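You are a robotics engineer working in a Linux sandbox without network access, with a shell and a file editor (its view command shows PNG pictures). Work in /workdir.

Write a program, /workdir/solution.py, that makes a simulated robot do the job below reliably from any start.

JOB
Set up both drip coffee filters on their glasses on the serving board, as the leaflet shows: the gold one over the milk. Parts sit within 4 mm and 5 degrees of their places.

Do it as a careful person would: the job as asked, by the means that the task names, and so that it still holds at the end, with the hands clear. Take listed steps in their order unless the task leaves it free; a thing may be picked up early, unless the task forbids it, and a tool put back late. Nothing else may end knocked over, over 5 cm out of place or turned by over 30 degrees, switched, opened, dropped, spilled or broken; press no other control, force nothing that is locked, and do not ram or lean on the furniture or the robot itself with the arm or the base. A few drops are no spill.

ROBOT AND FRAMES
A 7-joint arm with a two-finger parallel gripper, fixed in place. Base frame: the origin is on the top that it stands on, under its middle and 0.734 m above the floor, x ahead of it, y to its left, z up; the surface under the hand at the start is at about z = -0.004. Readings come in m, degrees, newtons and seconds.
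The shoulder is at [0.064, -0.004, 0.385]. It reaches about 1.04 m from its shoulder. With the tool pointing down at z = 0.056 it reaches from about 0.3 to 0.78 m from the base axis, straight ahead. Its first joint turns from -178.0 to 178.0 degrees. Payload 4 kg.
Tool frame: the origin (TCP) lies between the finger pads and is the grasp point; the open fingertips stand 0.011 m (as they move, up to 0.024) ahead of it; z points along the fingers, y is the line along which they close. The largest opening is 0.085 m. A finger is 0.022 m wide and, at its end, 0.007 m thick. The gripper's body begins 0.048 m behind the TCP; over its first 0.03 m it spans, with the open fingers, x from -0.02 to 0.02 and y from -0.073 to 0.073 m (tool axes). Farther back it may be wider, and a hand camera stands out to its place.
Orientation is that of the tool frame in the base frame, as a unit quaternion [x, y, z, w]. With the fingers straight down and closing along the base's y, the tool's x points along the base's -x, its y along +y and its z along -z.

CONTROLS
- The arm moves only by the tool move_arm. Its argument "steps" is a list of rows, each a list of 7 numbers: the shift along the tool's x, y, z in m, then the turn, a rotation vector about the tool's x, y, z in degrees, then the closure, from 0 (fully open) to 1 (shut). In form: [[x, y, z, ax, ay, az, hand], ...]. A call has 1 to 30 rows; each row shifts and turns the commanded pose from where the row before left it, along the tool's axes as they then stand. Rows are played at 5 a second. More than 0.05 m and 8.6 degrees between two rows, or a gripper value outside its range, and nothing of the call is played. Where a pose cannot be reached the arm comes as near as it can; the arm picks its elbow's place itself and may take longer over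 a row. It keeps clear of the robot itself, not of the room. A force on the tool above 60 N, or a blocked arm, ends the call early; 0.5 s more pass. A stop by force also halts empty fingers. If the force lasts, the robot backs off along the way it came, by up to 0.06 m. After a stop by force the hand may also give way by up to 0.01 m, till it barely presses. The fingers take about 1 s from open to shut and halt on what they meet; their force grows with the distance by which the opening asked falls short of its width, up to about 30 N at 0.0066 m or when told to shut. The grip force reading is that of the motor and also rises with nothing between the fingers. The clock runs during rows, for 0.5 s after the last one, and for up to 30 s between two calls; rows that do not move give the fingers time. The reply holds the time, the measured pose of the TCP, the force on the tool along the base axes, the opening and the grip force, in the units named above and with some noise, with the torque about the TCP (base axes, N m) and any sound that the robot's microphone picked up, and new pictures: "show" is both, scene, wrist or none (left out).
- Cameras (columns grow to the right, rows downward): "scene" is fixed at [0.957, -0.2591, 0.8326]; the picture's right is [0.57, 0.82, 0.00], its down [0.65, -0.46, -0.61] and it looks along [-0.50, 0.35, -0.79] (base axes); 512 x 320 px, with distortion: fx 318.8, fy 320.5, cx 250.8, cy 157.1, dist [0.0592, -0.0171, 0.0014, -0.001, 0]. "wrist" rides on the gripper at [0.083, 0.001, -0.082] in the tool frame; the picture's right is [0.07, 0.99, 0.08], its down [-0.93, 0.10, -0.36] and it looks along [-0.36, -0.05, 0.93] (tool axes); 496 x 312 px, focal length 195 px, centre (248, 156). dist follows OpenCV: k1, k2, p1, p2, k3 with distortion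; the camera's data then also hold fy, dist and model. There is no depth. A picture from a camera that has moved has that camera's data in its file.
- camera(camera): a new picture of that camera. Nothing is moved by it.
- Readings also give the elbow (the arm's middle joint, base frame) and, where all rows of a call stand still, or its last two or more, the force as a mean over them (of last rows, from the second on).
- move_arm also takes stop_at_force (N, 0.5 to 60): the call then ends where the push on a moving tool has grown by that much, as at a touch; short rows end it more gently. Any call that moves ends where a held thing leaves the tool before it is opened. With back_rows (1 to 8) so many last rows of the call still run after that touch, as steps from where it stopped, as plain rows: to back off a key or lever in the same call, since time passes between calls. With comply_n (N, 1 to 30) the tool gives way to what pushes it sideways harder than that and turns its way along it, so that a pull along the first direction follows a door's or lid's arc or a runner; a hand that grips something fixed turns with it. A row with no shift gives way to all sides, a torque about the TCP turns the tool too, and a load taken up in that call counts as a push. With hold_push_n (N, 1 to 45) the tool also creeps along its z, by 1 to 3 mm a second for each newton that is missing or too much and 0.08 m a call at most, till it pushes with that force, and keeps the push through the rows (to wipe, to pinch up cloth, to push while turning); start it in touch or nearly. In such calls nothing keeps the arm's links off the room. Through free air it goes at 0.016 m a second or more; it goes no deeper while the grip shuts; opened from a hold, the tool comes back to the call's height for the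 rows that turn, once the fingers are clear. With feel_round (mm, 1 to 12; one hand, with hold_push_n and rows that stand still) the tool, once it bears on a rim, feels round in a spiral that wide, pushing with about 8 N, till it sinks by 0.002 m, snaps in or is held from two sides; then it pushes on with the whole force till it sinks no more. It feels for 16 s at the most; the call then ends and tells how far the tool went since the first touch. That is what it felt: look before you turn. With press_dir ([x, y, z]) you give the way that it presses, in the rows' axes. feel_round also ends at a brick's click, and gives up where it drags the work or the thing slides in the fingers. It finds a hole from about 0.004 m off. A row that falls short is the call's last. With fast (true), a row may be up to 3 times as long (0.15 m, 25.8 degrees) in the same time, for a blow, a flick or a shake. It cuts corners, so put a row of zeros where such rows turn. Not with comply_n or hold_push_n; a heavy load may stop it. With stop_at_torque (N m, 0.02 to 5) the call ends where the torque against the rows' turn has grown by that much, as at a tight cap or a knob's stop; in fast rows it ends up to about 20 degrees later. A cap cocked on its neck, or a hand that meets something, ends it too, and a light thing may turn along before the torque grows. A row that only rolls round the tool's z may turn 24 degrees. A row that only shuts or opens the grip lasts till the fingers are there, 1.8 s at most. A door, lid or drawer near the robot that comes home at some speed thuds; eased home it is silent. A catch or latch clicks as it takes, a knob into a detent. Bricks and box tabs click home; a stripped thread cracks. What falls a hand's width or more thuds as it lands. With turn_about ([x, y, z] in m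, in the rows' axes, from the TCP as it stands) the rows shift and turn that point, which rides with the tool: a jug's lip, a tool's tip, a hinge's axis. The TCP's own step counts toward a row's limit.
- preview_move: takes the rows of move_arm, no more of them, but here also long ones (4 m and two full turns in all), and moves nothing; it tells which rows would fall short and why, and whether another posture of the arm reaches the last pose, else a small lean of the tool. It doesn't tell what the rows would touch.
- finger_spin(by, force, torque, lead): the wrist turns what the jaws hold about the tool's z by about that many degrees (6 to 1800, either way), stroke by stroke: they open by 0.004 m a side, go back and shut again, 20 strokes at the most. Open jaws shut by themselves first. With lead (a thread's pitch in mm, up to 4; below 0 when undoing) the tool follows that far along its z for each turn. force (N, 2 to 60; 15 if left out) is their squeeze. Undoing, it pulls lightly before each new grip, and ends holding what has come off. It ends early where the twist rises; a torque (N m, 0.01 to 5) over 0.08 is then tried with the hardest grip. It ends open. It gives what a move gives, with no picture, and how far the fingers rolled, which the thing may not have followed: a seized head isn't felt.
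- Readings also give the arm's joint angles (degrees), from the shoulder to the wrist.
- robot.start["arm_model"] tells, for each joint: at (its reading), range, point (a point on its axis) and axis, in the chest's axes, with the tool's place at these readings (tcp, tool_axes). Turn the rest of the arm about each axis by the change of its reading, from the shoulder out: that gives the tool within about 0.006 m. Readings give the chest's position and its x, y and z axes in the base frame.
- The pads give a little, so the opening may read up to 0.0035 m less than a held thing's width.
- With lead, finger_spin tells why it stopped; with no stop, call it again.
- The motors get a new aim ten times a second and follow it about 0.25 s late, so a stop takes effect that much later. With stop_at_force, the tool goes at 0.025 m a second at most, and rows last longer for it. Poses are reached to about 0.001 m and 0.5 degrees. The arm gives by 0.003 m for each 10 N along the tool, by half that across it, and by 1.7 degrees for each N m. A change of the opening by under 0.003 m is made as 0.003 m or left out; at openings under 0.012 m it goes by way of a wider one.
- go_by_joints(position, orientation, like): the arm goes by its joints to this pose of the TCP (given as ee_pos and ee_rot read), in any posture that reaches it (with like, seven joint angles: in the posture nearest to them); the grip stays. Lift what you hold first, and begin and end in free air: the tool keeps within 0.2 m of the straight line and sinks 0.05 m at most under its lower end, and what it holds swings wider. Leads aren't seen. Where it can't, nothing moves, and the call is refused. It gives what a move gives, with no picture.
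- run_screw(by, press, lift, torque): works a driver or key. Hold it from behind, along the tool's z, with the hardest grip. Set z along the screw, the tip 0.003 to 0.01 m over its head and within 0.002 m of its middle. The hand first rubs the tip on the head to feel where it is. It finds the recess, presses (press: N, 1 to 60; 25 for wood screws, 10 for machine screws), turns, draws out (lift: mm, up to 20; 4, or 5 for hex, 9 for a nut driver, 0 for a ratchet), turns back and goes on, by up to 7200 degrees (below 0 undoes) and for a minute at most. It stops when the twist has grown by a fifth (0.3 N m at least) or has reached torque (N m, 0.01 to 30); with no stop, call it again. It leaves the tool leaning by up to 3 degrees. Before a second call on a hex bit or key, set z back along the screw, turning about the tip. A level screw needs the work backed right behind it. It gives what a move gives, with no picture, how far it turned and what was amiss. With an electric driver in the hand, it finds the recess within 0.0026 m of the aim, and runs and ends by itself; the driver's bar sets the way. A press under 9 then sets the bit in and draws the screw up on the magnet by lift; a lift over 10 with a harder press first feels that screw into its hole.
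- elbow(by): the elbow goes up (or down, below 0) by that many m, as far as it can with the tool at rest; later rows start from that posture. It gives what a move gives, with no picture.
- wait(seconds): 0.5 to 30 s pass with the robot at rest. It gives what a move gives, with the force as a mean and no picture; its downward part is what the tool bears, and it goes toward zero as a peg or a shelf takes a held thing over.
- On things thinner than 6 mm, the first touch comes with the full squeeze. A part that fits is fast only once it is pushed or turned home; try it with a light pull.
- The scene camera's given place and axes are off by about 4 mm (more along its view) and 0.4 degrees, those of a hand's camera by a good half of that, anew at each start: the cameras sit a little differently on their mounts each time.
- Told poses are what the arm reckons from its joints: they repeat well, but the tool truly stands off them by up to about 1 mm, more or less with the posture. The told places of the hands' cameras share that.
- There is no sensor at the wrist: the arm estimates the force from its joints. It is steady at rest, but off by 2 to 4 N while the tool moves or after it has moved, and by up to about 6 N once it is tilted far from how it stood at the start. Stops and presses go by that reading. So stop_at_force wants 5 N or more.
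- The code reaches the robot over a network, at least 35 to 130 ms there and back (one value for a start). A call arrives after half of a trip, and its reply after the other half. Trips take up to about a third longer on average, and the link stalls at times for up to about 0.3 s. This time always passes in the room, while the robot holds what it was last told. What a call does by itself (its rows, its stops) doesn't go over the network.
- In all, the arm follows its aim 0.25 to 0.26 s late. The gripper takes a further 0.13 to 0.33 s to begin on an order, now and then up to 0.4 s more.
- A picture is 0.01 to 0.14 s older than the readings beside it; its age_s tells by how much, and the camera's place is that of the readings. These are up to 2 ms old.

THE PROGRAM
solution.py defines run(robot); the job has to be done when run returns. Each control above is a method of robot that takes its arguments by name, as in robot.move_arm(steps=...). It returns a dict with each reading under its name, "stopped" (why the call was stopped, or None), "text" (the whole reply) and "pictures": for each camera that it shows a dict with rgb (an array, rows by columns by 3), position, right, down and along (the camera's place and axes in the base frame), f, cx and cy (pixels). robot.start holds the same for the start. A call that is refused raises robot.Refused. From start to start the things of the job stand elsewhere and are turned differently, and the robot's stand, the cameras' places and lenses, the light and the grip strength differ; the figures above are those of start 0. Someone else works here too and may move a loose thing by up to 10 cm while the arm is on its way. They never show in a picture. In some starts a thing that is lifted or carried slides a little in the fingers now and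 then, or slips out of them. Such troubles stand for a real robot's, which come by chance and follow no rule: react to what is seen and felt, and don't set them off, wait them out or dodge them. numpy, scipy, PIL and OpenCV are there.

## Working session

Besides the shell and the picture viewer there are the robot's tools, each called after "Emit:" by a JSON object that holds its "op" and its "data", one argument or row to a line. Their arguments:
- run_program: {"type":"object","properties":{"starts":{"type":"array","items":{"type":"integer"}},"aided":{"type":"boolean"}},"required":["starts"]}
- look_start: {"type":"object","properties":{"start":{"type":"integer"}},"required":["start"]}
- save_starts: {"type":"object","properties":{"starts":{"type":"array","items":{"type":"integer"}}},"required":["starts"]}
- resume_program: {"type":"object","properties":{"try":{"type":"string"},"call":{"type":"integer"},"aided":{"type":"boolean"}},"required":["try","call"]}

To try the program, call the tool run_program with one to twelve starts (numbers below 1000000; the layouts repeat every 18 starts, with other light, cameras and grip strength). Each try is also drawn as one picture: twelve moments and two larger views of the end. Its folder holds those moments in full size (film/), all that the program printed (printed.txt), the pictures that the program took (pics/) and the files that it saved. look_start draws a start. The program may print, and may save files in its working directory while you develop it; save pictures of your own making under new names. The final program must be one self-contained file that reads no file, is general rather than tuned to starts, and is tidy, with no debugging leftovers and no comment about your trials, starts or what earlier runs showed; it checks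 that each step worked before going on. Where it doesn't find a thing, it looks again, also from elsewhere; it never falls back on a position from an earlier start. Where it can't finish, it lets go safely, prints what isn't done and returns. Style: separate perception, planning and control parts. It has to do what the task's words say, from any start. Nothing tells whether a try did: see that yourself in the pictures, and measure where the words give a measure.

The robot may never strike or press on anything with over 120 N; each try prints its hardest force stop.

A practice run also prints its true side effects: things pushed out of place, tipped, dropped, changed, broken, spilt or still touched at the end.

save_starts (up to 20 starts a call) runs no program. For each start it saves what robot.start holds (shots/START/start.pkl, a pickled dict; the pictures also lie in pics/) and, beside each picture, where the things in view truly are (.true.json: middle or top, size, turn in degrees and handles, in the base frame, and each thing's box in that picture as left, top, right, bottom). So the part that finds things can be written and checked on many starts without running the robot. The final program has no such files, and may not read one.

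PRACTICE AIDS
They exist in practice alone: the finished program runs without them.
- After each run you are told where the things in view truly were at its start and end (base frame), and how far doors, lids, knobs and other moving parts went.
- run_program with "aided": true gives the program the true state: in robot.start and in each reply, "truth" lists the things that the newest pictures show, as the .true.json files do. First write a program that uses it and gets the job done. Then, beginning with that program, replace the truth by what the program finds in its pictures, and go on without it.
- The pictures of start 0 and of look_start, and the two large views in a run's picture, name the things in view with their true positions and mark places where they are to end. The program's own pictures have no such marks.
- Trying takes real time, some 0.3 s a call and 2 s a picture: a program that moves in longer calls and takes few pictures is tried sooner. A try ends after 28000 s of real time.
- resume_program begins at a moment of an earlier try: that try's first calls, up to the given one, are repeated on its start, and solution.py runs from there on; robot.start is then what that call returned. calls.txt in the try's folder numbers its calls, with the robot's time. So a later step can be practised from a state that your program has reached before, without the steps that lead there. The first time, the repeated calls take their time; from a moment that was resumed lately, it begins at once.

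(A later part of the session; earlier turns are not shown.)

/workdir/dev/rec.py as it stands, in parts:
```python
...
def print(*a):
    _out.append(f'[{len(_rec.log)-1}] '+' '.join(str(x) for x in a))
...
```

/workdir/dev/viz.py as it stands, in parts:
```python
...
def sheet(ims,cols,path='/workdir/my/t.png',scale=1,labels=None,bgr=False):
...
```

```bash
cd /workdir/dev; cat aided1.py rec.py common.py viz.py
```

```text
SHP={'glass':GLASS,'dish':DISH,'chamber':CHAMBER,'press':PRESS,'lid':LID}
def run(robot):
    arm=Arm(robot); K=arm.kinematics; T={}
    def truth():
        for _,_,r in robot.log:
            for t in r.get('truth',[]): T[t['name']]=t
        return T
    sc=robot.start['pictures']['scene']; aim=sc['position']-sc['along']*sc['position'][2]/sc['along'][2]
    a=bearing(aim-K.shoulder)
    robot.tag='over'
    arm.move([Frame(at_height(arm.pose.p,0.38),arm.pose.R)])
    for r in(0.33,0.53):
        arm.move([Frame(at_height(K.shoulder+r*heading(a),0.38),pointing(a))],look=True)
    truth()
    W=T['coffee work board']; B=Frame(np.array(W['centre']),turn(W['yaw']*DEG*UP)); zt=W['foot_top_z'][0]
    S=T['serving board']; s=S['size'][0]/0.2288; SB=Frame(at_height(S['centre'],S['centre'][2]+0.001),turn(S['yaw']*DEG*UP))
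    fixed=ROBOT_STAND+[Solid(Frame(np.array([0,0,zt-.5])),(3,3,.5)),Solid(B,np.array(W['size'])/2),Solid(SB.shifted(-.005*UP),(.1144*s,.055*s,.005))]
    def solids():
        L=T.get('leaflet'); F=Frame(np.array(L['centre']),turn(L['yaw']*DEG*UP)) if L else Frame(B([0,.265,.128]),B.R)
        return fixed+[Solid(F@Frame(np.array([0,-.026,0]),turn([-28*DEG,0,0]))@Frame(np.array([0,.03,0])),(.21 if L else .27,.03,.15))]
    parts={}
    def travel(goal,held=None,look=True,speed=.22):
        body=hand_points(max(arm.opening,arm.width),arm.lens.p)
        if held is not None: body=np.vstack([body,held])
        w=route(K,arm.pose,goal,body,solids()+solids_of(parts.values()),0.012 if held is not None else .02)
        if w is None: raise Trouble('no route')
        if K.track(arm.joints,[arm.pose]+w) is None:
            print('posture bad',np.degrees(arm.joints))
            arm.move([K.within_reach(Frame(at_height(arm.pose.p,.28),arm.pose.R))]); arm.straighten(); print(np.degrees(arm.joints))
            w=route(K,arm.pose,goal,body,solids()+solids_of(parts.values()))
        return arm.move(w,speed,look=look)
    def lookpose(target,z,yaws,leans=(0,)):
        best=None
        for yaw in yaws:
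            for l in np.arange(-30,31,5)*DEG:
                az=bearing(target-K.shoulder); R=pointing(yaw,unit(-UP+np.tan(l)*heading(az)))
                P=Frame(at_height(target,z),R)
                if not K.reaches(P): continue
                c=abs(l)*3+abs(wrap(yaw-yaws[0]))
                if (best is None or c<best[0]) and clearance(P(hand_points(.085,arm.lens.p)),solids()+solids_of(parts.values()))>.015: best=(c,P)
        return best[1]
    robot.tag='survey'; ex=B.R[:,0]*np.sign(B.R[:,0]@(B.p-K.shoulder)); front=bearing(-B.R[:,1]); V=[]
    sp=np.array([0,10,-10,20,-20,30,-30,45,-45,60,-60,90,-90])*DEG
    for x in(.24,.1,-.04,-.18): V.append(travel(lookpose(B.p+x*ex,.2,bearing(ex)+sp)))
    for x in(-.2,0,.2): V.append(travel(lookpose(B.p+x*ex,.2,front+sp)))
    truth()
    for n,t in T.items():
        if n.split()[-1] in SHP:
            sh=SHP[n.split()[-1]]; parts[n]=Part(sh,Frame(np.array(t['centre'])-UP*sh.hull[-1][1]*MM*s/2),s)
    robot.tag='seats'; az=bearing(SB.p-K.shoulder); sg=np.sign(K.roll(arm.pose)); C=[]
    for ro in(110,0,-110): C.append(travel(lookpose(SB.p,.12,az+sg*ro*DEG+sp)))
    seats=[Part(SEAT,Frame(SB([x*s,0,0])),s) for x in(-.055,.055)]
    flat=[n for n in parts if T[n]['tilt']==0]
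    out=fit(seats+[parts[n] for n in flat],V+C,LEVEL,calibrate=True); seats=out[:2]
    print('cal',arm.mount.error*1000,round(out[0].scale,4),round(s,4),'seat z',[(q.pose.p[2]-SB.p[2])*1000 for q in seats])
    robot.tag='touch'; arm.opening=0.012
    P=lookpose(SB.p,.08,az+sp); travel(P,look=False); zs=np.mean([q.pose.p[2] for q in seats])
    arm.feel(Frame(at_height(P.p,zs+.024+.008),P.R),.025,8)
    print('pre',arm.pose.p[2]-.024-zs,arm.reply['ft_force'])
    arm.feel(Frame(at_height(P.p,zs+.024-.008),P.R),.005,6)
    print('touch',round((arm.pose.p[2]-.024-zs)*1000,2),arm.reply['ft_force'],arm.reply['stopped'])
    for k in range(4):
        arm._play([[0,0,-.0007,0,0,0]]+[np.zeros(6)]*3); print('   up',round((arm.pose.p[2]-.024-zs)*1000,2),arm.reply.get('mean force'))
    arm.move([P]); arm.opening=FULL_OPENING
    dz=np.mean([T[n]['centre'][2]-q.middle[2] for n,q in zip(flat,out[2:])]); print('dz truth',round(dz*1000,2))
    arm.mount.error[:3]+=arm.lens.R.T@(-dz*UP); s=out[0].scale
    seats=[q.moved(q.pose.shifted(dz*UP)) for q in seats]
    def measure(n,views):
        t=truth()[n]; sh=parts[n].shape; best=[]
        for a in (np.arange(8)*45*DEG if t['tilt']>2 else [0]):
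            R=turn(heading(a)*t['tilt']*DEG); q,=fit([Part(sh,Frame(np.array(t['centre'])-R[:,2]*sh.hull[-1][1]*MM*s/2,R),s)],views,LOOSE if t['tilt']>0 else (.02,.02,.0002,1e-4,1e-4,1e-4))
            best.append((support(q,views),q))
        parts[n]=max(best,key=lambda b:b[0])[1]; return parts[n]
    for n in list(parts): measure(n,V)
    fixed+=solids_of(seats)
    below=list(seats); REST={GLASS:0,DISH:81.6-5.5,CHAMBER:8.5,PRESS:23.7,LID:55.7-6.3}
    def rep(tag,n,q,v):
        t=truth()[n]; print('  ',tag,'fit-true',(q.middle-t['centre'])*1000,'tilt',round(q.tilt/DEG,1),t['tilt'],'sup',round(support(q,[v]),2),'true in hand',arm.pose.inverse()(t['centre'])*1000,'w',arm.width,arm.reply['grasp_force'],'F',arm.reply['ft_force'])
    def job(n,i):
        part=parts[n]; sh=part.shape; g=GRIPS[sh]; foot=below[i].point(REST[sh]); entry=below[i].point(below[i].shape.hull[-1][1])[2]
        op=min(FULL_OPENING,part.size(g.width)+g.coming*MM); back=part.size(sh.hull[-1][1]-g.height+g.depth)+.02
        for look in range(3):
            t=truth()[n]
            if norm(part.middle-t['centre'])>.006:
                print('  MOVED',(part.middle-t['centre'])*1000,t['tilt'])
                if t['tilt']>40 or t['centre'][2]<-.05: return
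                robot.tag='refind '+n; c=np.array(t['centre']); arm.opening=.085
                part=measure(n,[travel(lookpose(c,c[2]+.12,bearing(c-K.shoulder)+r*DEG+sp)) for r in(-40,40)])
            others=solids()[:4]+solids()[7:]+solids_of([q for m,q in parts.items() if m!=n]); body=hand_points(op,arm.lens.p); cand=[]
            o2=solids()[:4]+solids()[-1:]+solids_of([q for m,q in parts.items() if m!=n and norm((q.pose.p-foot)[:2])>.01])
            for P,lean in grasps(part):
                if K.reaches(P) and K.reaches(P.shifted(-back*P.axis)): cand.append((lean*4+angle_between(P.axis,-UP)+.3*abs(K.roll(P))**2,P))
            cand.sort(key=lambda c:c[0]); best=(1e9,None)
            for c,P in cand:
                if c>best[0]: break
                gap=min(clearance(P(body),others),clearance(P.shifted(-back*P.axis)(body),others))
                if clearance(P(body),solids()[4:7])<.002: continue
                c+=150*max(0,.015-gap)+(100 if gap<.002 else 0)
                if c<best[0]: best=(c,P,gap)
            _,P,gap=best; arm.opening=op; robot.tag='hover '+n
            v=travel(P.shifted(-back*P.axis))
            if norm(part.middle-truth()[n]['centre'])<=.006: break
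        new=measure(n,[v]); P=P.turned(swing(part.pose.axis,new.pose.axis),part.pose.p).shifted(new.pose.p-part.pose.p); part=new
        print(n,'gap',round(gap,3),'roll',round(K.roll(P)/DEG),'lean',round(angle_between(P.axis,-UP)/DEG),np.degrees(arm.joints).round()); rep('hover',n,part,v)
        robot.tag='down '+n
        arm.move([P.shifted(-(back-.01)*P.axis)]); ok=arm.feel(P,.025,8)
        if not ok: print('  touched',(arm.pose.p-P.p)*1000,arm.reply['ft_force'])
        robot.tag='shut '+n; v=arm.jaws(0,True); del parts[n]
        try:
            q,=fit([part],[v]); rep('shut',n,q,v); H=arm.pose.inverse()@q.pose
            robot.tag='lift '+n; v=arm.move([K.within_reach(arm.pose.shifted(.03*UP))],.08,look=True)
            if sh is DISH: q=max((fit([part.moved(arm.pose@H.turned(turn([d*DEG,0,0]),np.array([0,0,.02])))],[v])[0] for d in(-10,-5,0,5,10)),key=lambda q:support(q,[v]))
            else: q,=fit([part.moved(arm.pose@H)],[v])
            rep('lift',n,q,v); H=arm.pose.inverse()@q.pose
            G0=carried_to(arm.pose,q.pose,foot); cand=[]; b2=hand_points(arm.width+g.going*MM,arm.lens.p); up=(entry+.012-foot[2])*UP
            for a in np.arange(0,360,10)*DEG:
                G=G0.turned(turn(a*UP),foot)
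                if K.reaches(G) and K.reaches(G.shifted(up)): cand.append((.3*K.roll(G)**2+.3*abs(wrap(a))+150*max(0,.025-clearance(G(b2),o2)),G))
            G=min(cand,key=lambda c:c[0])[1]
            robot.tag='carry '+n; v=travel(G.shifted(up),arm.pose.inverse()(q.hull),speed=.15)
            q,=fit([part.moved(arm.pose@H)],[v]); rep('above',n,q,v)
            if norm(q.middle-T[n]['centre'])>.0025:
                parts[n]=q; q=measure(n,[v]); del parts[n]; rep('above2',n,q,v)
            H=arm.pose.inverse()@q.pose
            G=carried_to(arm.pose,q.pose,foot); robot.tag='set '+n
            arm.move([G.shifted(up-.006*UP)],.05); ok=arm.feel(G.shifted(-(.005 if sh is PRESS else .0005)*UP),.012,6)
            v=arm.look(); q,=fit([part.moved(arm.pose@H)],[v]); rep('set',n,q,v); print('   free',ok,'tool-goal',(arm.pose.p-G.p)*1000,'part-goal',(q.pose.p-foot)*1000)
            robot.tag='release '+n; arm.jaws(arm.width+g.going*MM)
            arm.move([arm.pose.shifted(back*(-arm.pose.axis if sh is DISH else UP))],.06)
        finally: parts[n]=part
        parts[n]=part.moved(Frame(foot)); arm.opening=.085; robot.tag='check '+n
        v=arm.move([K.within_reach(arm.pose.shifted(.02*UP))],.03,look=True); q=measure(n,[v]); t=T[n]
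        print('   placed',(q.pose.p-foot)*1000,'true',(np.array(t['centre'])-part.moved(Frame(foot)).middle)*1000,t['tilt'])
        if sh is not PRESS: below[i]=q
    for kind in SHP:
        for i in(0,1):
            n=('milk glass','plain glass')[i] if kind=='glass' else ('gold','silver')[i]+' filter '+kind
            for attempt in range(3):
                try: job(n,i); break
                except Trouble as e:
                    print('  TROUBLE',n,e,robot.tag,arm.reply.get('heard'),arm.pose.p*1000,truth()[n]); robot.tag='lost '+n
                    arm.jaws(.085); arm.move([K.within_reach(arm.pose.shifted(.06*UP))],look=True)
    arm.move([K.within_reach(arm.pose.shifted(.1*UP))])

# ---- dev recorder ----
import pickle as _pickle, time as _time, traceback as _tb
class _Rec:
    def __init__(s,robot):
        s._r=robot; s.start=robot.start; s.Refused=robot.Refused; s.log=[('start',{},robot.start)]; s.tag=None
    def __getattr__(s,name):
        def call(**kw):
            try: r=getattr(s._r,name)(**kw)
            except s.Refused as e:
                s.log.append((name,kw,{'refused':str(e)})); raise
            r['tag']=s.tag; s.log.append((name,kw,r)); return r
        return call
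_run=run
_out=[]
def print(*a):
    _out.append(f'[{len(_rec.log)-1}] '+' '.join(str(x) for x in a))
def run(robot):
    global _rec
    _rec=_Rec(robot); np.set_printoptions(suppress=True,linewidth=200,precision=2); t=_time.process_time()
    try: _run(_rec)
    except Exception: print('CRASH',_tb.format_exc())
    finally:
        print('cpu',round(_time.process_time()-t))
        _pickle.dump(_rec.log,open('log.pkl','wb')); open('out.txt','w').write('\n'.join(_out)+'\n')
import os
os.environ.setdefault('OMP_NUM_THREADS','1');os.environ.setdefault('OPENBLAS_NUM_THREADS','1')
import glob,time,pickle,sys
from viz import sheet
for _f in sorted(glob.glob('/workdir/dev/src/[a-y]_*.py')): exec(compile(open(_f).read(),_f,'exec'))
cv2.setNumThreads(1)
np.set_printoptions(suppress=True,linewidth=200,precision=3)
SH={'glass':GLASS,'dish':DISH,'chamber':CHAMBER,'press':PRESS,'lid':LID}
def draw(part,view,n=300,half=None,pts=True):
    half=half or max(part.radius*1.5,part.size(part.shape.hull[-1][1])*.8)
    u=np.array(view.project(part.middle)); r=half*view.f/max(view.camera.inverse()(part.middle)[2],.02); s=n/(2*r)
    M=np.array([[s,0,n/2-s*u[0]],[0,s,n/2-s*u[1]]])
    im=cv2.warpAffine(view.rgb,M,(n,n),flags=cv2.INTER_CUBIC).clip(0,255).astype('u1')
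    P,_,f=outline(part.shape,part.scale,part.pose.p[None],part.pose.axis,view,0.8)
    a,b=view.pixels(P); k=f&(sample(view.free,a,b)>.99)
    if pts:
      for x,y in zip(a[k],b[k]): cv2.circle(im,(int((x*s+M[0,2])*16),int((y*s+M[1,2])*16)),12,(255,0,0),-1,cv2.LINE_AA,4)
    return im
def true_part(t,s):
    sh=SH[t['name'].split()[-1]]
    return Part(sh,Frame(np.array(t['centre'])-UP*sh.hull[-1][1]*MM*s/2),s)
import pickle,cv2,numpy as np
def sheet(ims,cols,path='/workdir/my/t.png',scale=1,labels=None,bgr=False):
    out=[]
    for i,im in enumerate(ims):
        im=np.ascontiguousarray(im if bgr or im.ndim==2 else im[...,::-1])
        if im.ndim==2: im=np.dstack([im]*3)
        im=np.clip(im,0,255).astype(np.uint8)
        if scale!=1: im=cv2.resize(im,None,fx=scale,fy=scale,interpolation=cv2.INTER_CUBIC if scale>1 else cv2.INTER_AREA)
        if labels is not None: cv2.putText(im,str(labels[i]),(3,14),0,0.45,(0,0,255),1,cv2.LINE_AA)
        out.append(im)
    h=max(i.shape[0] for i in out);w=max(i.shape[1] for i in out)
    S=np.zeros((h*((len(out)+cols-1)//cols),w*cols,3),np.uint8)
    for i,im in enumerate(out): S[i//cols*h:i//cols*h+im.shape[0],i%cols*w:i%cols*w+im.shape[1]]=im
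    cv2.imwrite(path,S)
def proj(c,P):
    d=np.asarray(P)-c['position']; z=d@c['along']; x=d@c['right']/z; y=d@c['down']/z
    if 'dist' in c:
        k1,k2,p1,p2,k3=c['dist']; r=x*x+y*y; g=1+k1*r+k2*r*r+k3*r**3
        x,y=x*g+2*p1*x*y+p2*(r+2*x*x),y*g+p1*(r+2*y*y)+2*p2*x*y
    return np.stack([c['cx']+c['f']*x,c['cy']+c.get('fy',c['f'])*y],-1)
def crop(c,P,half=0.055,n=320):
    u=proj(c,P); r=half*c['f']/((np.asarray(P)-c['position'])@c['along']); s=n/(2*r)
    M=np.array([[s,0,n/2-s*u[0]],[0,s,n/2-s*u[1]]])
    return cv2.warpAffine(c['rgb'],M,(n,n),flags=cv2.INTER_CUBIC),M
```

```bash
cd /workdir; grep -E "placed|TROUBLE|MOVED|CRASH|cal|touch|dz|posture|cpu" runs/006_start6/out.txt | cut -c1-200; ls runs/006_start6; du -sh runs/*; df -h /workdir | tail -1
```

```text
[13] cal [-0.24 -1.02 -1.63  1.13  2.45  0.05] 1.058 1.0533 seat z [np.float64(-2.0753679155744544), np.float64(-1.936812319983456)]
[16] touch 1.31 [-0.5, -0.5, 1.8] stopped in row 10: the force on the tool changed by as much as was asked; the commanded pose now lies on the row's line, as far along as the tool got
[21] dz truth 2.22
[33]    placed [-0.08  0.11 -1.49] true [-0.36 -0.78 -1.41] 0
[45]    placed [ 0.29 -0.07 -1.68] true [ 0.28 -0.16 -1.55] 0
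[57]    placed [ 0.72  0.08 -1.22] true [ 0.71 -0.88 -1.16] 0
[69]    placed [-0.02 -1.01 -1.15] true [-0.01 -1.09 -1.11] 0
[81]    placed [ 1.89 -0.42 -0.41] true [ 1.99 -0.97 -0.45] 0
[93]    placed [-1.18  0.2  -0.41] true [-0.99 -0.08 -0.48] 0
[105]    placed [0.62 0.28 0.19] true [ 1.1  -0.54  0.22] 0
[117]    placed [-1.92  0.24  0.17] true [-1.81 -0.28  0.19] 0
[129]    placed [0.25 2.28 0.5 ] true [0.1  1.46 0.51] 0
[141]    placed [ 0.91 -0.31  0.45] true [ 1.19 -1.28  0.48] 0
[142] cpu 6
calls.txt
film
film.png
log.pkl
out.txt
pics
printed.txt
solution.py
520K	runs/002_start6
21M	runs/003_start0
35M	runs/004_start0
28M	runs/005_start6
53M	runs/006_start14
55M	runs/006_start6
/dev/vda        252G  1.6G   80G   2% /
```

Emit:
{"op": "run_program", "data": {
  "starts": [1,2,3,4,5,7,8,9],
  "aided": true
}}

```text
start 1: the program ran to its end; ended at 370 s after 167 calls; force stops 0; side effects: none; picture: runs/007_start1/film.png
truly, at the start (base frame, m): milk glass middle [0.57, 0.198, 0.043], turned -85.0 degrees; gold filter dish middle [0.188, 0.073, 0.013], turned 100.0 degrees; gold filter chamber middle [0.289, 0.189, 0.031], turned -85.0 degrees; gold filter press middle [0.278, 0.085, 0.018], turned 136.0 degrees; gold filter lid middle [0.225, 0.204, 0.018], turned 17.0 degrees; plain glass middle [0.481, 0.225, 0.043], turned -13.0 degrees; silver filter dish middle [0.686, 0.027, 0.013], turned -17.0 degrees; silver filter chamber middle [0.366, 0.217, 0.031], turned -103.0 degrees; silver filter press middle [0.54, -0.038, 0.006], turned 25.0 degrees; silver filter lid middle [0.65, 0.177, 0.018], turned 30.0 degrees; serving board middle [0.423, 0.088, 0.013], turned -6.0 degrees; coffee work board middle [0.426, 0.125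, -0.001], turned -6.0 degrees
truly, at the end (base frame, m): milk glass middle [0.37, 0.094, 0.052], turned -85.0 degrees; gold filter dish middle [0.37, 0.094, 0.093], turned 68.0 degrees; gold filter chamber middle [0.37, 0.094, 0.118], turned -102.0 degrees; gold filter lid middle [0.37, 0.093, 0.152], turned 17.0 degrees; plain glass middle [0.476, 0.081, 0.052], turned -25.0 degrees; silver filter dish middle [0.477, 0.082, 0.093], turned -16.0 degrees; silver filter chamber middle [0.477, 0.082, 0.118], turned -102.0 degrees; silver filter lid middle [0.478, 0.082, 0.152], turned 29.0 degrees; serving board middle [0.423, 0.088, 0.013], turned -6.0 degrees; coffee work board middle [0.426, 0.125, -0.001], turned -6.0 degrees; leaflet middle [0.539, 0.392, 0.125], turned -13.0 degrees

start 2: the program ran to its end; ended at 343 s after 154 calls; force stops 0; side effects: none; picture: runs/007_start2/film.png
truly, at the start (base frame, m): milk glass middle [0.561, 0.299, 0.048], turned -11.0 degrees; gold filter dish middle [0.195, 0.145, 0.017], turned 167.0 degrees; gold filter chamber middle [0.349, 0.317, 0.036], turned 95.0 degrees; gold filter press middle [0.277, 0.142, 0.023], turned 178.0 degrees; gold filter lid middle [0.659, 0.285, 0.023], turned 144.0 degrees; plain glass middle [0.273, 0.32, 0.048], turned -54.0 degrees; silver filter dish middle [0.725, 0.116, 0.017], turned 115.0 degrees; silver filter chamber middle [0.466, 0.327, 0.036], turned -126.0 degrees; silver filter press middle [0.468, 0.081, 0.012], turned -77.0 degrees; silver filter lid middle [0.163, 0.309, 0.023], turned 141.0 degrees; serving board middle [0.431, 0.192, 0.018], turned 2.0 degrees
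truly, at the end (base frame, m): milk glass middle [0.378, 0.19, 0.057], turned -11.0 degrees; gold filter dish middle [0.378, 0.19, 0.099], turned 167.0 degrees; gold filter chamber middle [0.379, 0.19, 0.125], turned 97.0 degrees; gold filter lid middle [0.38, 0.19, 0.159], turned 143.0 degrees; plain glass middle [0.484, 0.196, 0.057], turned -59.0 degrees; silver filter dish middle [0.485, 0.197, 0.099], turned 114.0 degrees; silver filter chamber middle [0.486, 0.198, 0.125], turned -126.0 degrees; silver filter lid middle [0.485, 0.198, 0.159], turned 129.0 degrees; serving board middle [0.432, 0.192, 0.018], turned 2.0 degrees; coffee work board middle [0.43, 0.232, 0.004], turned 2.0 degrees; leaflet middle [0.413, 0.506, 0.131], turned 7.0 degrees

start 3: the program ran to its end; ended at 323 s after 142 calls; force stops 0; side effects: none; picture: runs/007_start3/film.png
truly, at the start (base frame, m): milk glass middle [0.272, 0.362, 0.053], turned 136.0 degrees; gold filter dish middle [0.18, 0.167, 0.018], turned 61.0 degrees; gold filter chamber middle [0.371, 0.309, 0.039], turned -31.0 degrees; gold filter press middle [0.261, 0.178, 0.025], turned -39.0 degrees; gold filter lid middle [0.172, 0.339, 0.024], turned -132.0 degrees; plain glass middle [0.524, 0.363, 0.053], turned -28.0 degrees; silver filter dish middle [0.681, 0.14, 0.016], turned -174.0 degrees; silver filter chamber middle [0.442, 0.374, 0.039], turned 27.0 degrees; silver filter press middle [0.563, 0.228, 0.025], turned -56.0 degrees; silver filter lid middle [0.626, 0.34, 0.024], turned -9.0 degrees; leaflet middle [0.425, 0.525, 0.13], turned 2.0 degrees; coffee work board middle [0.406, 0.249, 0.003], turned 5.0 degrees; serving board middle [0.41, 0.211, 0.019],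 turned 5.0 degrees
truly, at the end (base frame, m): milk glass middle [0.35, 0.205, 0.063], turned 137.0 degrees; gold filter dish middle [0.35, 0.205, 0.11], turned 71.0 degrees; gold filter chamber middle [0.35, 0.205, 0.14], turned -32.0 degrees; gold filter lid middle [0.35, 0.206, 0.178], turned -143.0 degrees; plain glass middle [0.47, 0.217, 0.063], turned -28.0 degrees; silver filter dish middle [0.47, 0.218, 0.11], turned -174.0 degrees; silver filter chamber middle [0.469, 0.217, 0.14], turned 26.0 degrees; silver filter lid middle [0.469, 0.217, 0.178], turned -8.0 degrees; serving board middle [0.41, 0.211, 0.019], turned 5.0 degrees; coffee work board middle [0.406, 0.249, 0.003], turned 5.0 degrees; leaflet middle [0.425, 0.525, 0.13], turned 2.0 degrees

start 4: the program ran to its end; ended at 324 s after 146 calls; force stops 1, the hardest at 73 N; side effects: none; picture: runs/007_start4/film.png
truly, at the start (base frame, m): milk glass middle [0.509, 0.188, 0.044], turned -26.0 degrees; gold filter dish middle [0.219, 0.07, 0.014], turned -63.0 degrees; gold filter chamber middle [0.419, 0.216, 0.032], turned 32.0 degrees; gold filter press middle [0.607, 0.089, 0.019], turned 24.0 degrees; gold filter lid middle [0.172, 0.279, 0.013], turned 130.0 degrees; plain glass middle [0.574, 0.224, 0.044], turned -92.0 degrees; silver filter dish middle [0.712, 0.047, 0.014], turned -66.0 degrees; silver filter chamber middle [0.338, 0.241, 0.032], turned 5.0 degrees; silver filter press middle [0.308, 0.059, 0.019], turned 100.0 degrees; silver filter lid middle [0.701, 0.165, 0.019], turned 19.0 degrees; serving board middle [0.451, 0.094, 0.014], turned -2.0 degrees; coffee work board middle [0.452, 0.132, 0.0], turned -2.0 degrees
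truly, at the end (base frame, m): milk glass middle [0.399, 0.097, 0.053], turned -26.0 degrees; gold filter dish middle [0.4, 0.097, 0.094], turned -74.0 degrees; gold filter chamber middle [0.399, 0.096, 0.12], turned 29.0 degrees; gold filter lid middle [0.4, 0.095, 0.154], turned 90.0 degrees; plain glass middle [0.504, 0.091, 0.053], turned -91.0 degrees; silver filter dish middle [0.504, 0.091, 0.094], turned -65.0 degrees; silver filter chamber middle [0.502, 0.09, 0.12], turned 6.0 degrees; silver filter lid middle [0.502, 0.09, 0.154], turned 18.0 degrees; serving board middle [0.451, 0.094, 0.014], turned -2.0 degrees; coffee work board middle [0.452, 0.132, 0.0], turned -2.0 degrees; leaflet middle [0.491, 0.406, 0.127], turned -3.0 degrees

start 5: the program ran to its end; ended at 323 s after 143 calls; force stops 0; side effects: none; picture: runs/007_start5/film.png
truly, at the start (base frame, m): milk glass middle [0.505, 0.145, 0.046], turned 38.0 degrees; gold filter dish middle [0.758, 0.176, 0.013], turned -67.0 degrees; gold filter chamber middle [0.426, 0.12, 0.032], turned -162.0 degrees; gold filter press middle [0.473, -0.1, 0.019], turned 126.0 degrees; gold filter lid middle [0.301, -0.003, 0.018], turned -174.0 degrees; plain glass middle [0.588, 0.206, 0.046], turned -17.0 degrees; silver filter dish middle [0.401, -0.134, 0.013], turned 132.0 degrees; silver filter chamber middle [0.366, 0.034, 0.032], turned -98.0 degrees; silver filter press middle [0.741, 0.045, 0.007], turned -138.0 degrees; silver filter lid middle [0.663, 0.291, 0.018], turned -106.0 degrees; leaflet middle [0.345, 0.262, 0.125], turned 46.0 degrees
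truly, at the end (base frame, m): milk glass middle [0.522, -0.001, 0.055], turned 38.0 degrees; gold filter dish middle [0.522, 0.0, 0.099], turned -67.0 degrees; gold filter chamber middle [0.523, 0.0, 0.127], turned -160.0 degrees; gold filter lid middle [0.524, 0.0, 0.163], turned -175.0 degrees; plain glass middle [0.604, 0.075, 0.055], turned -17.0 degrees; silver filter dish middle [0.604, 0.075, 0.099], turned 179.0 degrees; silver filter chamber middle [0.603, 0.075, 0.126], turned -101.0 degrees; silver filter lid middle [0.604, 0.074, 0.163], turned -108.0 degrees; serving board middle [0.563, 0.038, 0.013], turned 43.0 degrees; coffee work board middle [0.536, 0.066, -0.002], turned 43.0 degrees; leaflet middle [0.345, 0.262, 0.125], turned 46.0 degrees

start 7: the program ran to its end; ended at 309 s after 142 calls; force stops 0; side effects: none; picture: runs/007_start7/film.png
truly, at the start (base frame, m): milk glass middle [0.25, -0.293, 0.046], turned 125.0 degrees; gold filter dish middle [0.145, -0.667, 0.016], turned -170.0 degrees; gold filter chamber middle [0.252, -0.565, 0.034], turned 73.0 degrees; gold filter press middle [0.108, -0.278, 0.022], turned -147.0 degrees; gold filter lid middle [0.315, -0.178, 0.021], turned -90.0 degrees; plain glass middle [0.254, -0.366, 0.046], turned 47.0 degrees; silver filter dish middle [0.146, -0.215, 0.016], turned 70.0 degrees; silver filter chamber middle [0.25, -0.498, 0.034], turned 125.0 degrees; silver filter press middle [0.112, -0.575, 0.022], turned 174.0 degrees; silver filter lid middle [0.235, -0.662, 0.021], turned -93.0 degrees; serving board middle [0.146, -0.431, 0.017], turned -93.0 degrees; coffee work board middle [0.186, -0.433, 0.002], turned -93.0 degrees
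truly, at the end (base frame, m): milk glass middle [0.148, -0.38, 0.055], turned 124.0 degrees; gold filter dish middle [0.148, -0.38, 0.095], turned -164.0 degrees; gold filter chamber middle [0.147, -0.378, 0.121], turned 74.0 degrees; gold filter lid middle [0.148, -0.379, 0.155], turned -111.0 degrees; plain glass middle [0.143, -0.484, 0.055], turned 47.0 degrees; silver filter dish middle [0.143, -0.483, 0.095], turned 71.0 degrees; silver filter chamber middle [0.143, -0.483, 0.121], turned 124.0 degrees; silver filter lid middle [0.142, -0.483, 0.155], turned -92.0 degrees; serving board middle [0.146, -0.431, 0.017], turned -93.0 degrees; coffee work board middle [0.186, -0.433, 0.002], turned -93.0 degrees; leaflet middle [0.437, -0.464, 0.129], turned -91.0 degrees

start 8: the program ran to its end; ended at 308 s after 143 calls; force stops 0; side effects: none; picture: runs/007_start8/film.png
truly, at the start (base frame, m): milk glass middle [0.205, 0.386, 0.051], turned 177.0 degrees; gold filter dish middle [0.359, 0.687, 0.017], turned -40.0 degrees; gold filter chamber middle [0.187, 0.559, 0.037], turned 81.0 degrees; gold filter press middle [0.139, 0.164, 0.019], turned -27.0 degrees; gold filter lid middle [0.227, 0.683, 0.023], turned -98.0 degrees; plain glass middle [0.214, 0.305, 0.051], turned 143.0 degrees; silver filter dish middle [0.346, 0.232, 0.017], turned -141.0 degrees; silver filter chamber middle [0.216, 0.489, 0.037], turned 144.0 degrees; silver filter press middle [0.425, 0.605, 0.018], turned -145.0 degrees; silver filter lid middle [0.235, 0.231, 0.023], turned 99.0 degrees
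truly, at the end (base frame, m): milk glass middle [0.32, 0.386, 0.06], turned 177.0 degrees; gold filter dish middle [0.321, 0.386, 0.104], turned -37.0 degrees; gold filter chamber middle [0.321, 0.387, 0.132], turned 81.0 degrees; gold filter press middle [0.138, 0.164, 0.019], turned -28.0 degrees; gold filter lid middle [0.32, 0.387, 0.169], turned -99.0 degrees; plain glass middle [0.317, 0.5, 0.06], turned 142.0 degrees; silver filter dish middle [0.317, 0.501, 0.104], turned -110.0 degrees; silver filter chamber middle [0.318, 0.502, 0.132], turned 144.0 degrees; silver filter lid middle [0.317, 0.501, 0.169], turned 98.0 degrees; serving board middle [0.318, 0.444, 0.018], turned 91.0 degrees; coffee work board middle [0.278, 0.443, 0.003], turned 91.0 degrees; leaflet middle [0.004, 0.454, 0.13], turned 87.0 degrees

start 9: the program ran to its end; ended at 331 s after 142 calls; force stops 0; side effects: none; picture: runs/007_start9/film.png
truly, at the start (base frame, m): milk glass middle [0.587, 0.375, 0.05], turned -106.0 degrees; gold filter dish middle [0.714, 0.2, 0.018], turned -83.0 degrees; gold filter chamber middle [0.506, 0.345, 0.037], turned 80.0 degrees; gold filter press middle [0.318, 0.219, 0.024], turned -111.0 degrees; gold filter lid middle [0.187, 0.344, 0.023], turned 76.0 degrees; plain glass middle [0.398, 0.375, 0.05], turned -175.0 degrees; silver filter dish middle [0.251, 0.18, 0.018], turned 168.0 degrees; silver filter chamber middle [0.298, 0.33, 0.037], turned -166.0 degrees; silver filter press middle [0.569, 0.138, 0.019], turned -174.0 degrees; silver filter lid middle [0.687, 0.326, 0.023], turned 163.0 degrees; serving board middle [0.469, 0.232, 0.018], turned 5.0 degrees; coffee work board middle [0.466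, 0.27, 0.004], turned 5.0 degrees
truly, at the end (base frame, m): milk glass middle [0.416, 0.227, 0.058], turned -109.0 degrees; gold filter dish middle [0.417, 0.227, 0.101], turned -84.0 degrees; gold filter chamber middle [0.416, 0.227, 0.128], turned 84.0 degrees; gold filter lid middle [0.416, 0.228, 0.163], turned 64.0 degrees; plain glass middle [0.525, 0.236, 0.058], turned -175.0 degrees; silver filter dish middle [0.525, 0.235, 0.101], turned 168.0 degrees; silver filter chamber middle [0.525, 0.236, 0.128], turned -166.0 degrees; silver filter lid middle [0.524, 0.235, 0.163], turned 163.0 degrees; serving board middle [0.469, 0.232, 0.018], turned 5.0 degrees; coffee work board middle [0.466, 0.27, 0.004], turned 5.0 degrees; leaflet middle [0.454, 0.538, 0.131], turned 4.0 degrees
```

```bash
cd /workdir; for s in 1 2 3 4 5 7 8 9; do echo == $s; grep -E "TROUBLE|MOVED|CRASH|cal |touch|dz|posture" runs/007_start$s/out.txt | sed 's/np.float64//g; s/stopped in row.*//' | cut -c1-260; done
```

```text
== 1
[14] cal [ 0.56  0.43  0.82  0.33 -1.89  5.33] 0.9512 0.9484 seat z [(-1.138064654843434), (-0.8330592005450898)]
[17] touch 0.59 [0.4, -0.4, 1.3] 
[22] dz truth 1.12
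[40]   TROUBLE plain glass it slipped out of the fingers carry plain glass None [477.9 114.2 106.9] {'name': 'plain glass', 'centre': [0.483, 0.158, 0.043], 'size': [0.057, 0.056, 0.077], 'yaw': -24.0, 'tilt': 0, 'foot_top_z': [0.005, 0.082]}
[42]   MOVED [-0.92 67.55 -0.05] 0
[62]   TROUBLE gold filter dish it slipped out of the fingers carry gold filter dish None [373.2  55.9 151.6] {'name': 'gold filter dish', 'centre': [0.244, 0.138, 0.013], 'size': [0.079, 0.077, 0.016], 'yaw': 72.0, 'tilt': 2, 'foot_top_z': [0.004, 0.023]}
[64]   MOVED [-54.99 -64.85  -0.19] 0
[90]   MOVED [-6.16 -9.1   0.25] 0
[116]   MOVED [-1.78  7.53  0.12] 0
== 2
[14] cal [ 2.93  0.39  0.32 -2.35  1.86 -1.27] 0.9631 0.9572 seat z [(-0.20053411623973533), (0.2297761505264985)]
[17] touch -0.71 [-1.3, -0.8, 0.8] 
[22] dz truth -0.26
[137]   TROUBLE silver filter lid it slipped out of the fingers carry silver filter lid thud [244.9 281.4 219.9] {'name': 'silver filter lid', 'centre': [0.211, 0.291, 0.023], 'size': [0.056, 0.056, 0.027], 'yaw': 140.0, 'tilt': 0, 'foot_top_z': [0.009, 0.036]
[139]   MOVED [-47.58  18.82  -0.07] 0
== 3
[13] cal [ 2.71 -2.7  -2.19  1.04 -0.51 -4.9 ] 1.0878 1.0839 seat z [(-2.3361086601936427), (-2.1119348372595526)]
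[16] touch 1.82 [0.7, -0.5, 2.1] 
[21] dz truth 2.39
== 4
[14] cal [-0.19  1.72  1.34  0.12 -0.06 -2.71] 0.9508 0.9484 seat z [(3.1470616950507075), (3.4041708347509747)]
[17] touch -3.88 [0.0, -0.8, -0.2] 
[22] dz truth -2.88
[107]   TROUBLE silver filter press 
== 5
[14] cal [-0.11 -1.31 -1.71  2.33 -2.46 -0.27] 1.0188 1.0184 seat z [(-3.3299961290631024), (-3.2524753054799413)]
[17] touch 2.59 [0.3, -1.0, -0.3] 
[22] dz truth 3.75
== 7
[13] cal [ 1.45 -0.14 -0.36  0.22 -1.49 -0.38] 0.9409 0.9397 seat z [(-1.3685517574470347), (-1.3360408902002192)]
[16] touch 0.15 [-2.5, -0.1, -0.9] 
[21] dz truth 1.07
== 8
[13] cal [ 0.79  2.22  2.27 -2.07  0.49 -3.64] 1.0322 1.0271 seat z [(1.5165852151454404), (1.7602815513298036)]
[16] touch -2.64 [-0.6, -0.3, 1.2] 
[21] dz truth -1.32
[94]   TROUBLE gold filter press out of reach hover gold filter press None [147.3 231.2  95.6] {'name': 'gold filter press', 'centre': [0.138, 0.164, 0.019], 'size': [0.045, 0.045, 0.03], 'yaw': -28.0, 'tilt': 20, 'foot_top_z': [-0.006, 0.043]}
[97]   TROUBLE gold filter press out of reach hover gold filter press None [138.  215.3 130.4] {'name': 'gold filter press', 'centre': [0.138, 0.164, 0.019], 'size': [0.045, 0.045, 0.03], 'yaw': -28.0, 'tilt': 20, 'foot_top_z': [-0.006, 0.043]}
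[100]   TROUBLE gold filter press out of reach hover gold filter press None [127.4 197.2 133.7] {'name': 'gold filter press', 'centre': [0.138, 0.164, 0.019], 'size': [0.045, 0.045, 0.03], 'yaw': -28.0, 'tilt': 20, 'foot_top_z': [-0.006, 0.043]}
[104]   TROUBLE silver filter press out of reach down silver filter press None [434.3 603.3  66.1] {'name': 'silver filter press', 'centre': [0.425, 0.605, 0.018], 'size': [0.045, 0.045, 0.03], 'yaw': -145.0, 'tilt': 17, 'foot_top_z': [-0.005, 0.041]}
== 9
[13] cal [ 0.48 -1.7  -0.77  0.41  4.16 -2.4 ] 0.9834 0.979 seat z [(-0.6059560662384291), (-0.4426184853666588)]
[16] touch 0.12 [0.2, -0.5, 0.8] 
[21] dz truth 1.29
```

```bash
cd /workdir; sed -n '/^\[3[3-9]\]/p;/^\[4[0-2]\]/p;/^\[5[6-9]\]/p;/^\[6[0-4]\]/p' runs/007_start1/out.txt | cut -c1-200; sed -n '38,42p;60,64p' runs/007_start1/calls.txt | cut -c1-200; echo; sed -n '/^\[13[0-7]\]/p' runs/007_start2/out.txt | cut -c1-200; echo; sed -n '/^\[10[5-9]\]/,+2p' runs/007_start4/out.txt | cut -c1-400
```

```text
[34]    placed [-0.2   1.15 -1.01] true [-0.77  0.44 -0.89] 0
[35] plain glass gap 0.066 roll 2 lean 0 [  4.  52. -39.  99.  44.  46. -35.]
[35]    hover fit-true [ 1.08  0.55 -0.05] tilt 0.0 0 sup 0.59 true in hand [-0.47  0.94 78.2 ] w 0.0751 0.0 F [0.8, -0.2, -1.0]
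[38]    shut fit-true [0.55 0.57 0.12] tilt 0.2 0 sup 0.57 true in hand [-0.63  0.38 33.9 ] w 0.0568 84.4 F [0.1, -0.4, 0.5]
[39]    lift fit-true [ 0.38 -0.29 -0.7 ] tilt 0.1 0 sup 0.5 true in hand [-0.72 -0.26 33.31] w 0.0568 84.9 F [-0.6, -1.5, -3.3]
[40]   TROUBLE plain glass it slipped out of the fingers carry plain glass None [477.9 114.2 106.9] {'name': 'plain glass', 'centre': [0.483, 0.158, 0.043], 'size': [0.057, 0.056, 0.077], 'yaw': -24.0
[42]   MOVED [-0.92 67.55 -0.05] 0
[56]    placed [ 0.11 -0.76 -1.3 ] true [-0.88 -1.08 -1.2 ] 0
[57] gold filter dish gap 0.027 roll 57 lean 22 [-34.  58. -35. 140.  65.  19.  -9.]
[57]    hover fit-true [ 1.01  0.15 -0.19] tilt 0.0 0 sup 0.87 true in hand [ -2.44 -31.44  65.09] w 0.0129 0.1 F [0.1, -0.9, 0.1]
[60]    shut fit-true [-1.31 -0.07 -1.64] tilt 4.9 4 sup 0.88 true in hand [ -0.3  -33.72  36.7 ] w 0.0031 83.0 F [0.4, -1.0, -1.3]
[61]    lift fit-true [-0.47  0.12 -1.24] tilt 5.0 5 sup 0.89 true in hand [ -0.78 -34.08  36.63] w 0.0031 83.4 F [1.0, 0.0, -1.6]
[62]   TROUBLE gold filter dish it slipped out of the fingers carry gold filter dish None [373.2  55.9 151.6] {'name': 'gold filter dish', 'centre': [0.244, 0.138, 0.013], 'size': [0.079, 0.077, 0.016
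[64]   MOVED [-54.99 -64.85  -0.19] 0
38 91.9 s move_arm
39 93.5 s move_arm
40 95.7 s move_arm
41 98.0 s move_arm
42 99.6 s move_arm
60 137.9 s move_arm
61 139.5 s move_arm
62 142.5 s move_arm
63 144.8 s move_arm
64 146.4 s move_arm

[131]    placed [ 0.42  1.27 -0.13] true [-0.18  0.84 -0.09] 0
[132] silver filter lid gap 0.044 roll -2 lean 0 [ 67.  42.  -6. 130.  22.  10. -22.]
[132]    hover fit-true [ 0.42  0.82 -0.07] tilt 0.0 0 sup 0.94 true in hand [ 1.92  0.93 58.19] w 0.0299 0.1 F [0.1, -0.4, 1.4]
[135]    shut fit-true [ 0.49  0.42 -0.36] tilt 0.9 0 sup 0.96 true in hand [-0.53 -0.49 27.2 ] w 0.0136 62.2 F [-0.1, -1.2, 2.4]
[136]    lift fit-true [-0.58 -0.79 -0.47] tilt 1.0 0 sup 0.93 true in hand [ 0.41  0.33 27.5 ] w 0.0136 61.8 F [-0.4, -0.2, -0.4]
[137]   TROUBLE silver filter lid it slipped out of the fingers carry silver filter lid thud [244.9 281.4 219.9] {'name': 'silver filter lid', 'centre': [0.211, 0.291, 0.023], 'size': [0.056, 0.056, 0

[106]    placed [1.25 1.94 0.35] true [1.32 1.49 0.35] 0
[107]   TROUBLE silver filter press stopped in row 7: the force on the tool passed its limit at 73 N (the readings are from after the stop); the commanded pose is now the measured one hover silver filter press None [367.2  83.6 167.2] {'name': 'silver filter press', 'centre': [0.308, 0.059, 0.019], 'size': [0.042, 0.042, 0.027], 'yaw': 100.0, 'tilt': 0, 'foot_top_z': [0.006, 0.033]}
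[110] silver filter press gap 0.009 roll -21 lean 5 [  9.  42.  -2. 137.  -3.   6. -18.]
```

```bash
cd /workdir/dev; cat > t.py <<'E'
from common import *
L=pickle.load(open('../runs/007_start1/log.pkl','rb'))
ims=[];lab=[]
for i in list(range(35,45))+list(range(57,66)):
    n,k,r=L[i]
    print(i,r['tag'],len(k.get('steps',[])),r['t'],r['ee_pos'],r['gripper_width'],r['stopped'],r.get('heard'))
    if 'wrist' in r['pictures']: ims.append(r['pictures']['wrist']['rgb']); lab.append(f"{i} {r['tag']}")
sheet(ims,3,labels=lab,scale=.8)
E
python t.py
```

```text
35 hover plain glass 8 86.4 [0.4809, 0.2262, 0.1212] 0.0751 None None
36 down plain glass 3 87.6 [0.4817, 0.2256, 0.1115] 0.0751 None None
37 down plain glass 9 90.0 [0.4824, 0.2259, 0.0764] 0.0751 None None
38 shut plain glass 2 91.9 [0.4826, 0.2255, 0.0769] 0.0568 None None
39 lift plain glass 5 93.5 [0.482, 0.226, 0.1063] 0.0568 None None
40 carry plain glass 10 95.7 [0.4779, 0.1142, 0.1069] 0.0 stopped in row 6: the held thing left the tool; the commanded pose is now the measured one None
41 lost plain glass 2 98.0 [0.4781, 0.1141, 0.1069] 0.0853 None None
42 lost plain glass 5 99.6 [0.4782, 0.1141, 0.1672] 0.0853 None None
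43 refind plain glass 12 102.6 [0.4828, 0.1582, 0.1625] 0.0853 None None
44 refind plain glass 18 106.8 [0.4827, 0.1581, 0.1628] 0.0853 None None
57 hover gold filter dish 17 132.8 [0.2305, 0.0401, 0.0614] 0.0129 None None
58 down gold filter dish 3 134.0 [0.2296, 0.0395, 0.0524] 0.0129 None None
59 down gold filter dish 6 135.9 [0.2233, 0.0442, 0.0367] 0.0129 None None
60 shut gold filter dish 2 137.9 [0.2234, 0.0442, 0.0367] 0.0031 None None
61 lift gold filter dish 5 139.5 [0.2299, 0.0433, 0.0665] 0.0031 None None
62 carry gold filter dish 17 142.5 [0.3732, 0.0559, 0.1516] 0.0 stopped in row 13: the held thing left the tool; the commanded pose is now the measured one None
63 lost gold filter dish 2 144.8 [0.3732, 0.056, 0.1514] 0.0853 None None
64 lost gold filter dish 5 146.4 [0.3734, 0.0566, 0.2116] 0.0853 None None
65 refind gold filter dish 13 149.6 [0.2432, 0.1371, 0.1331] 0.0853 None None
```

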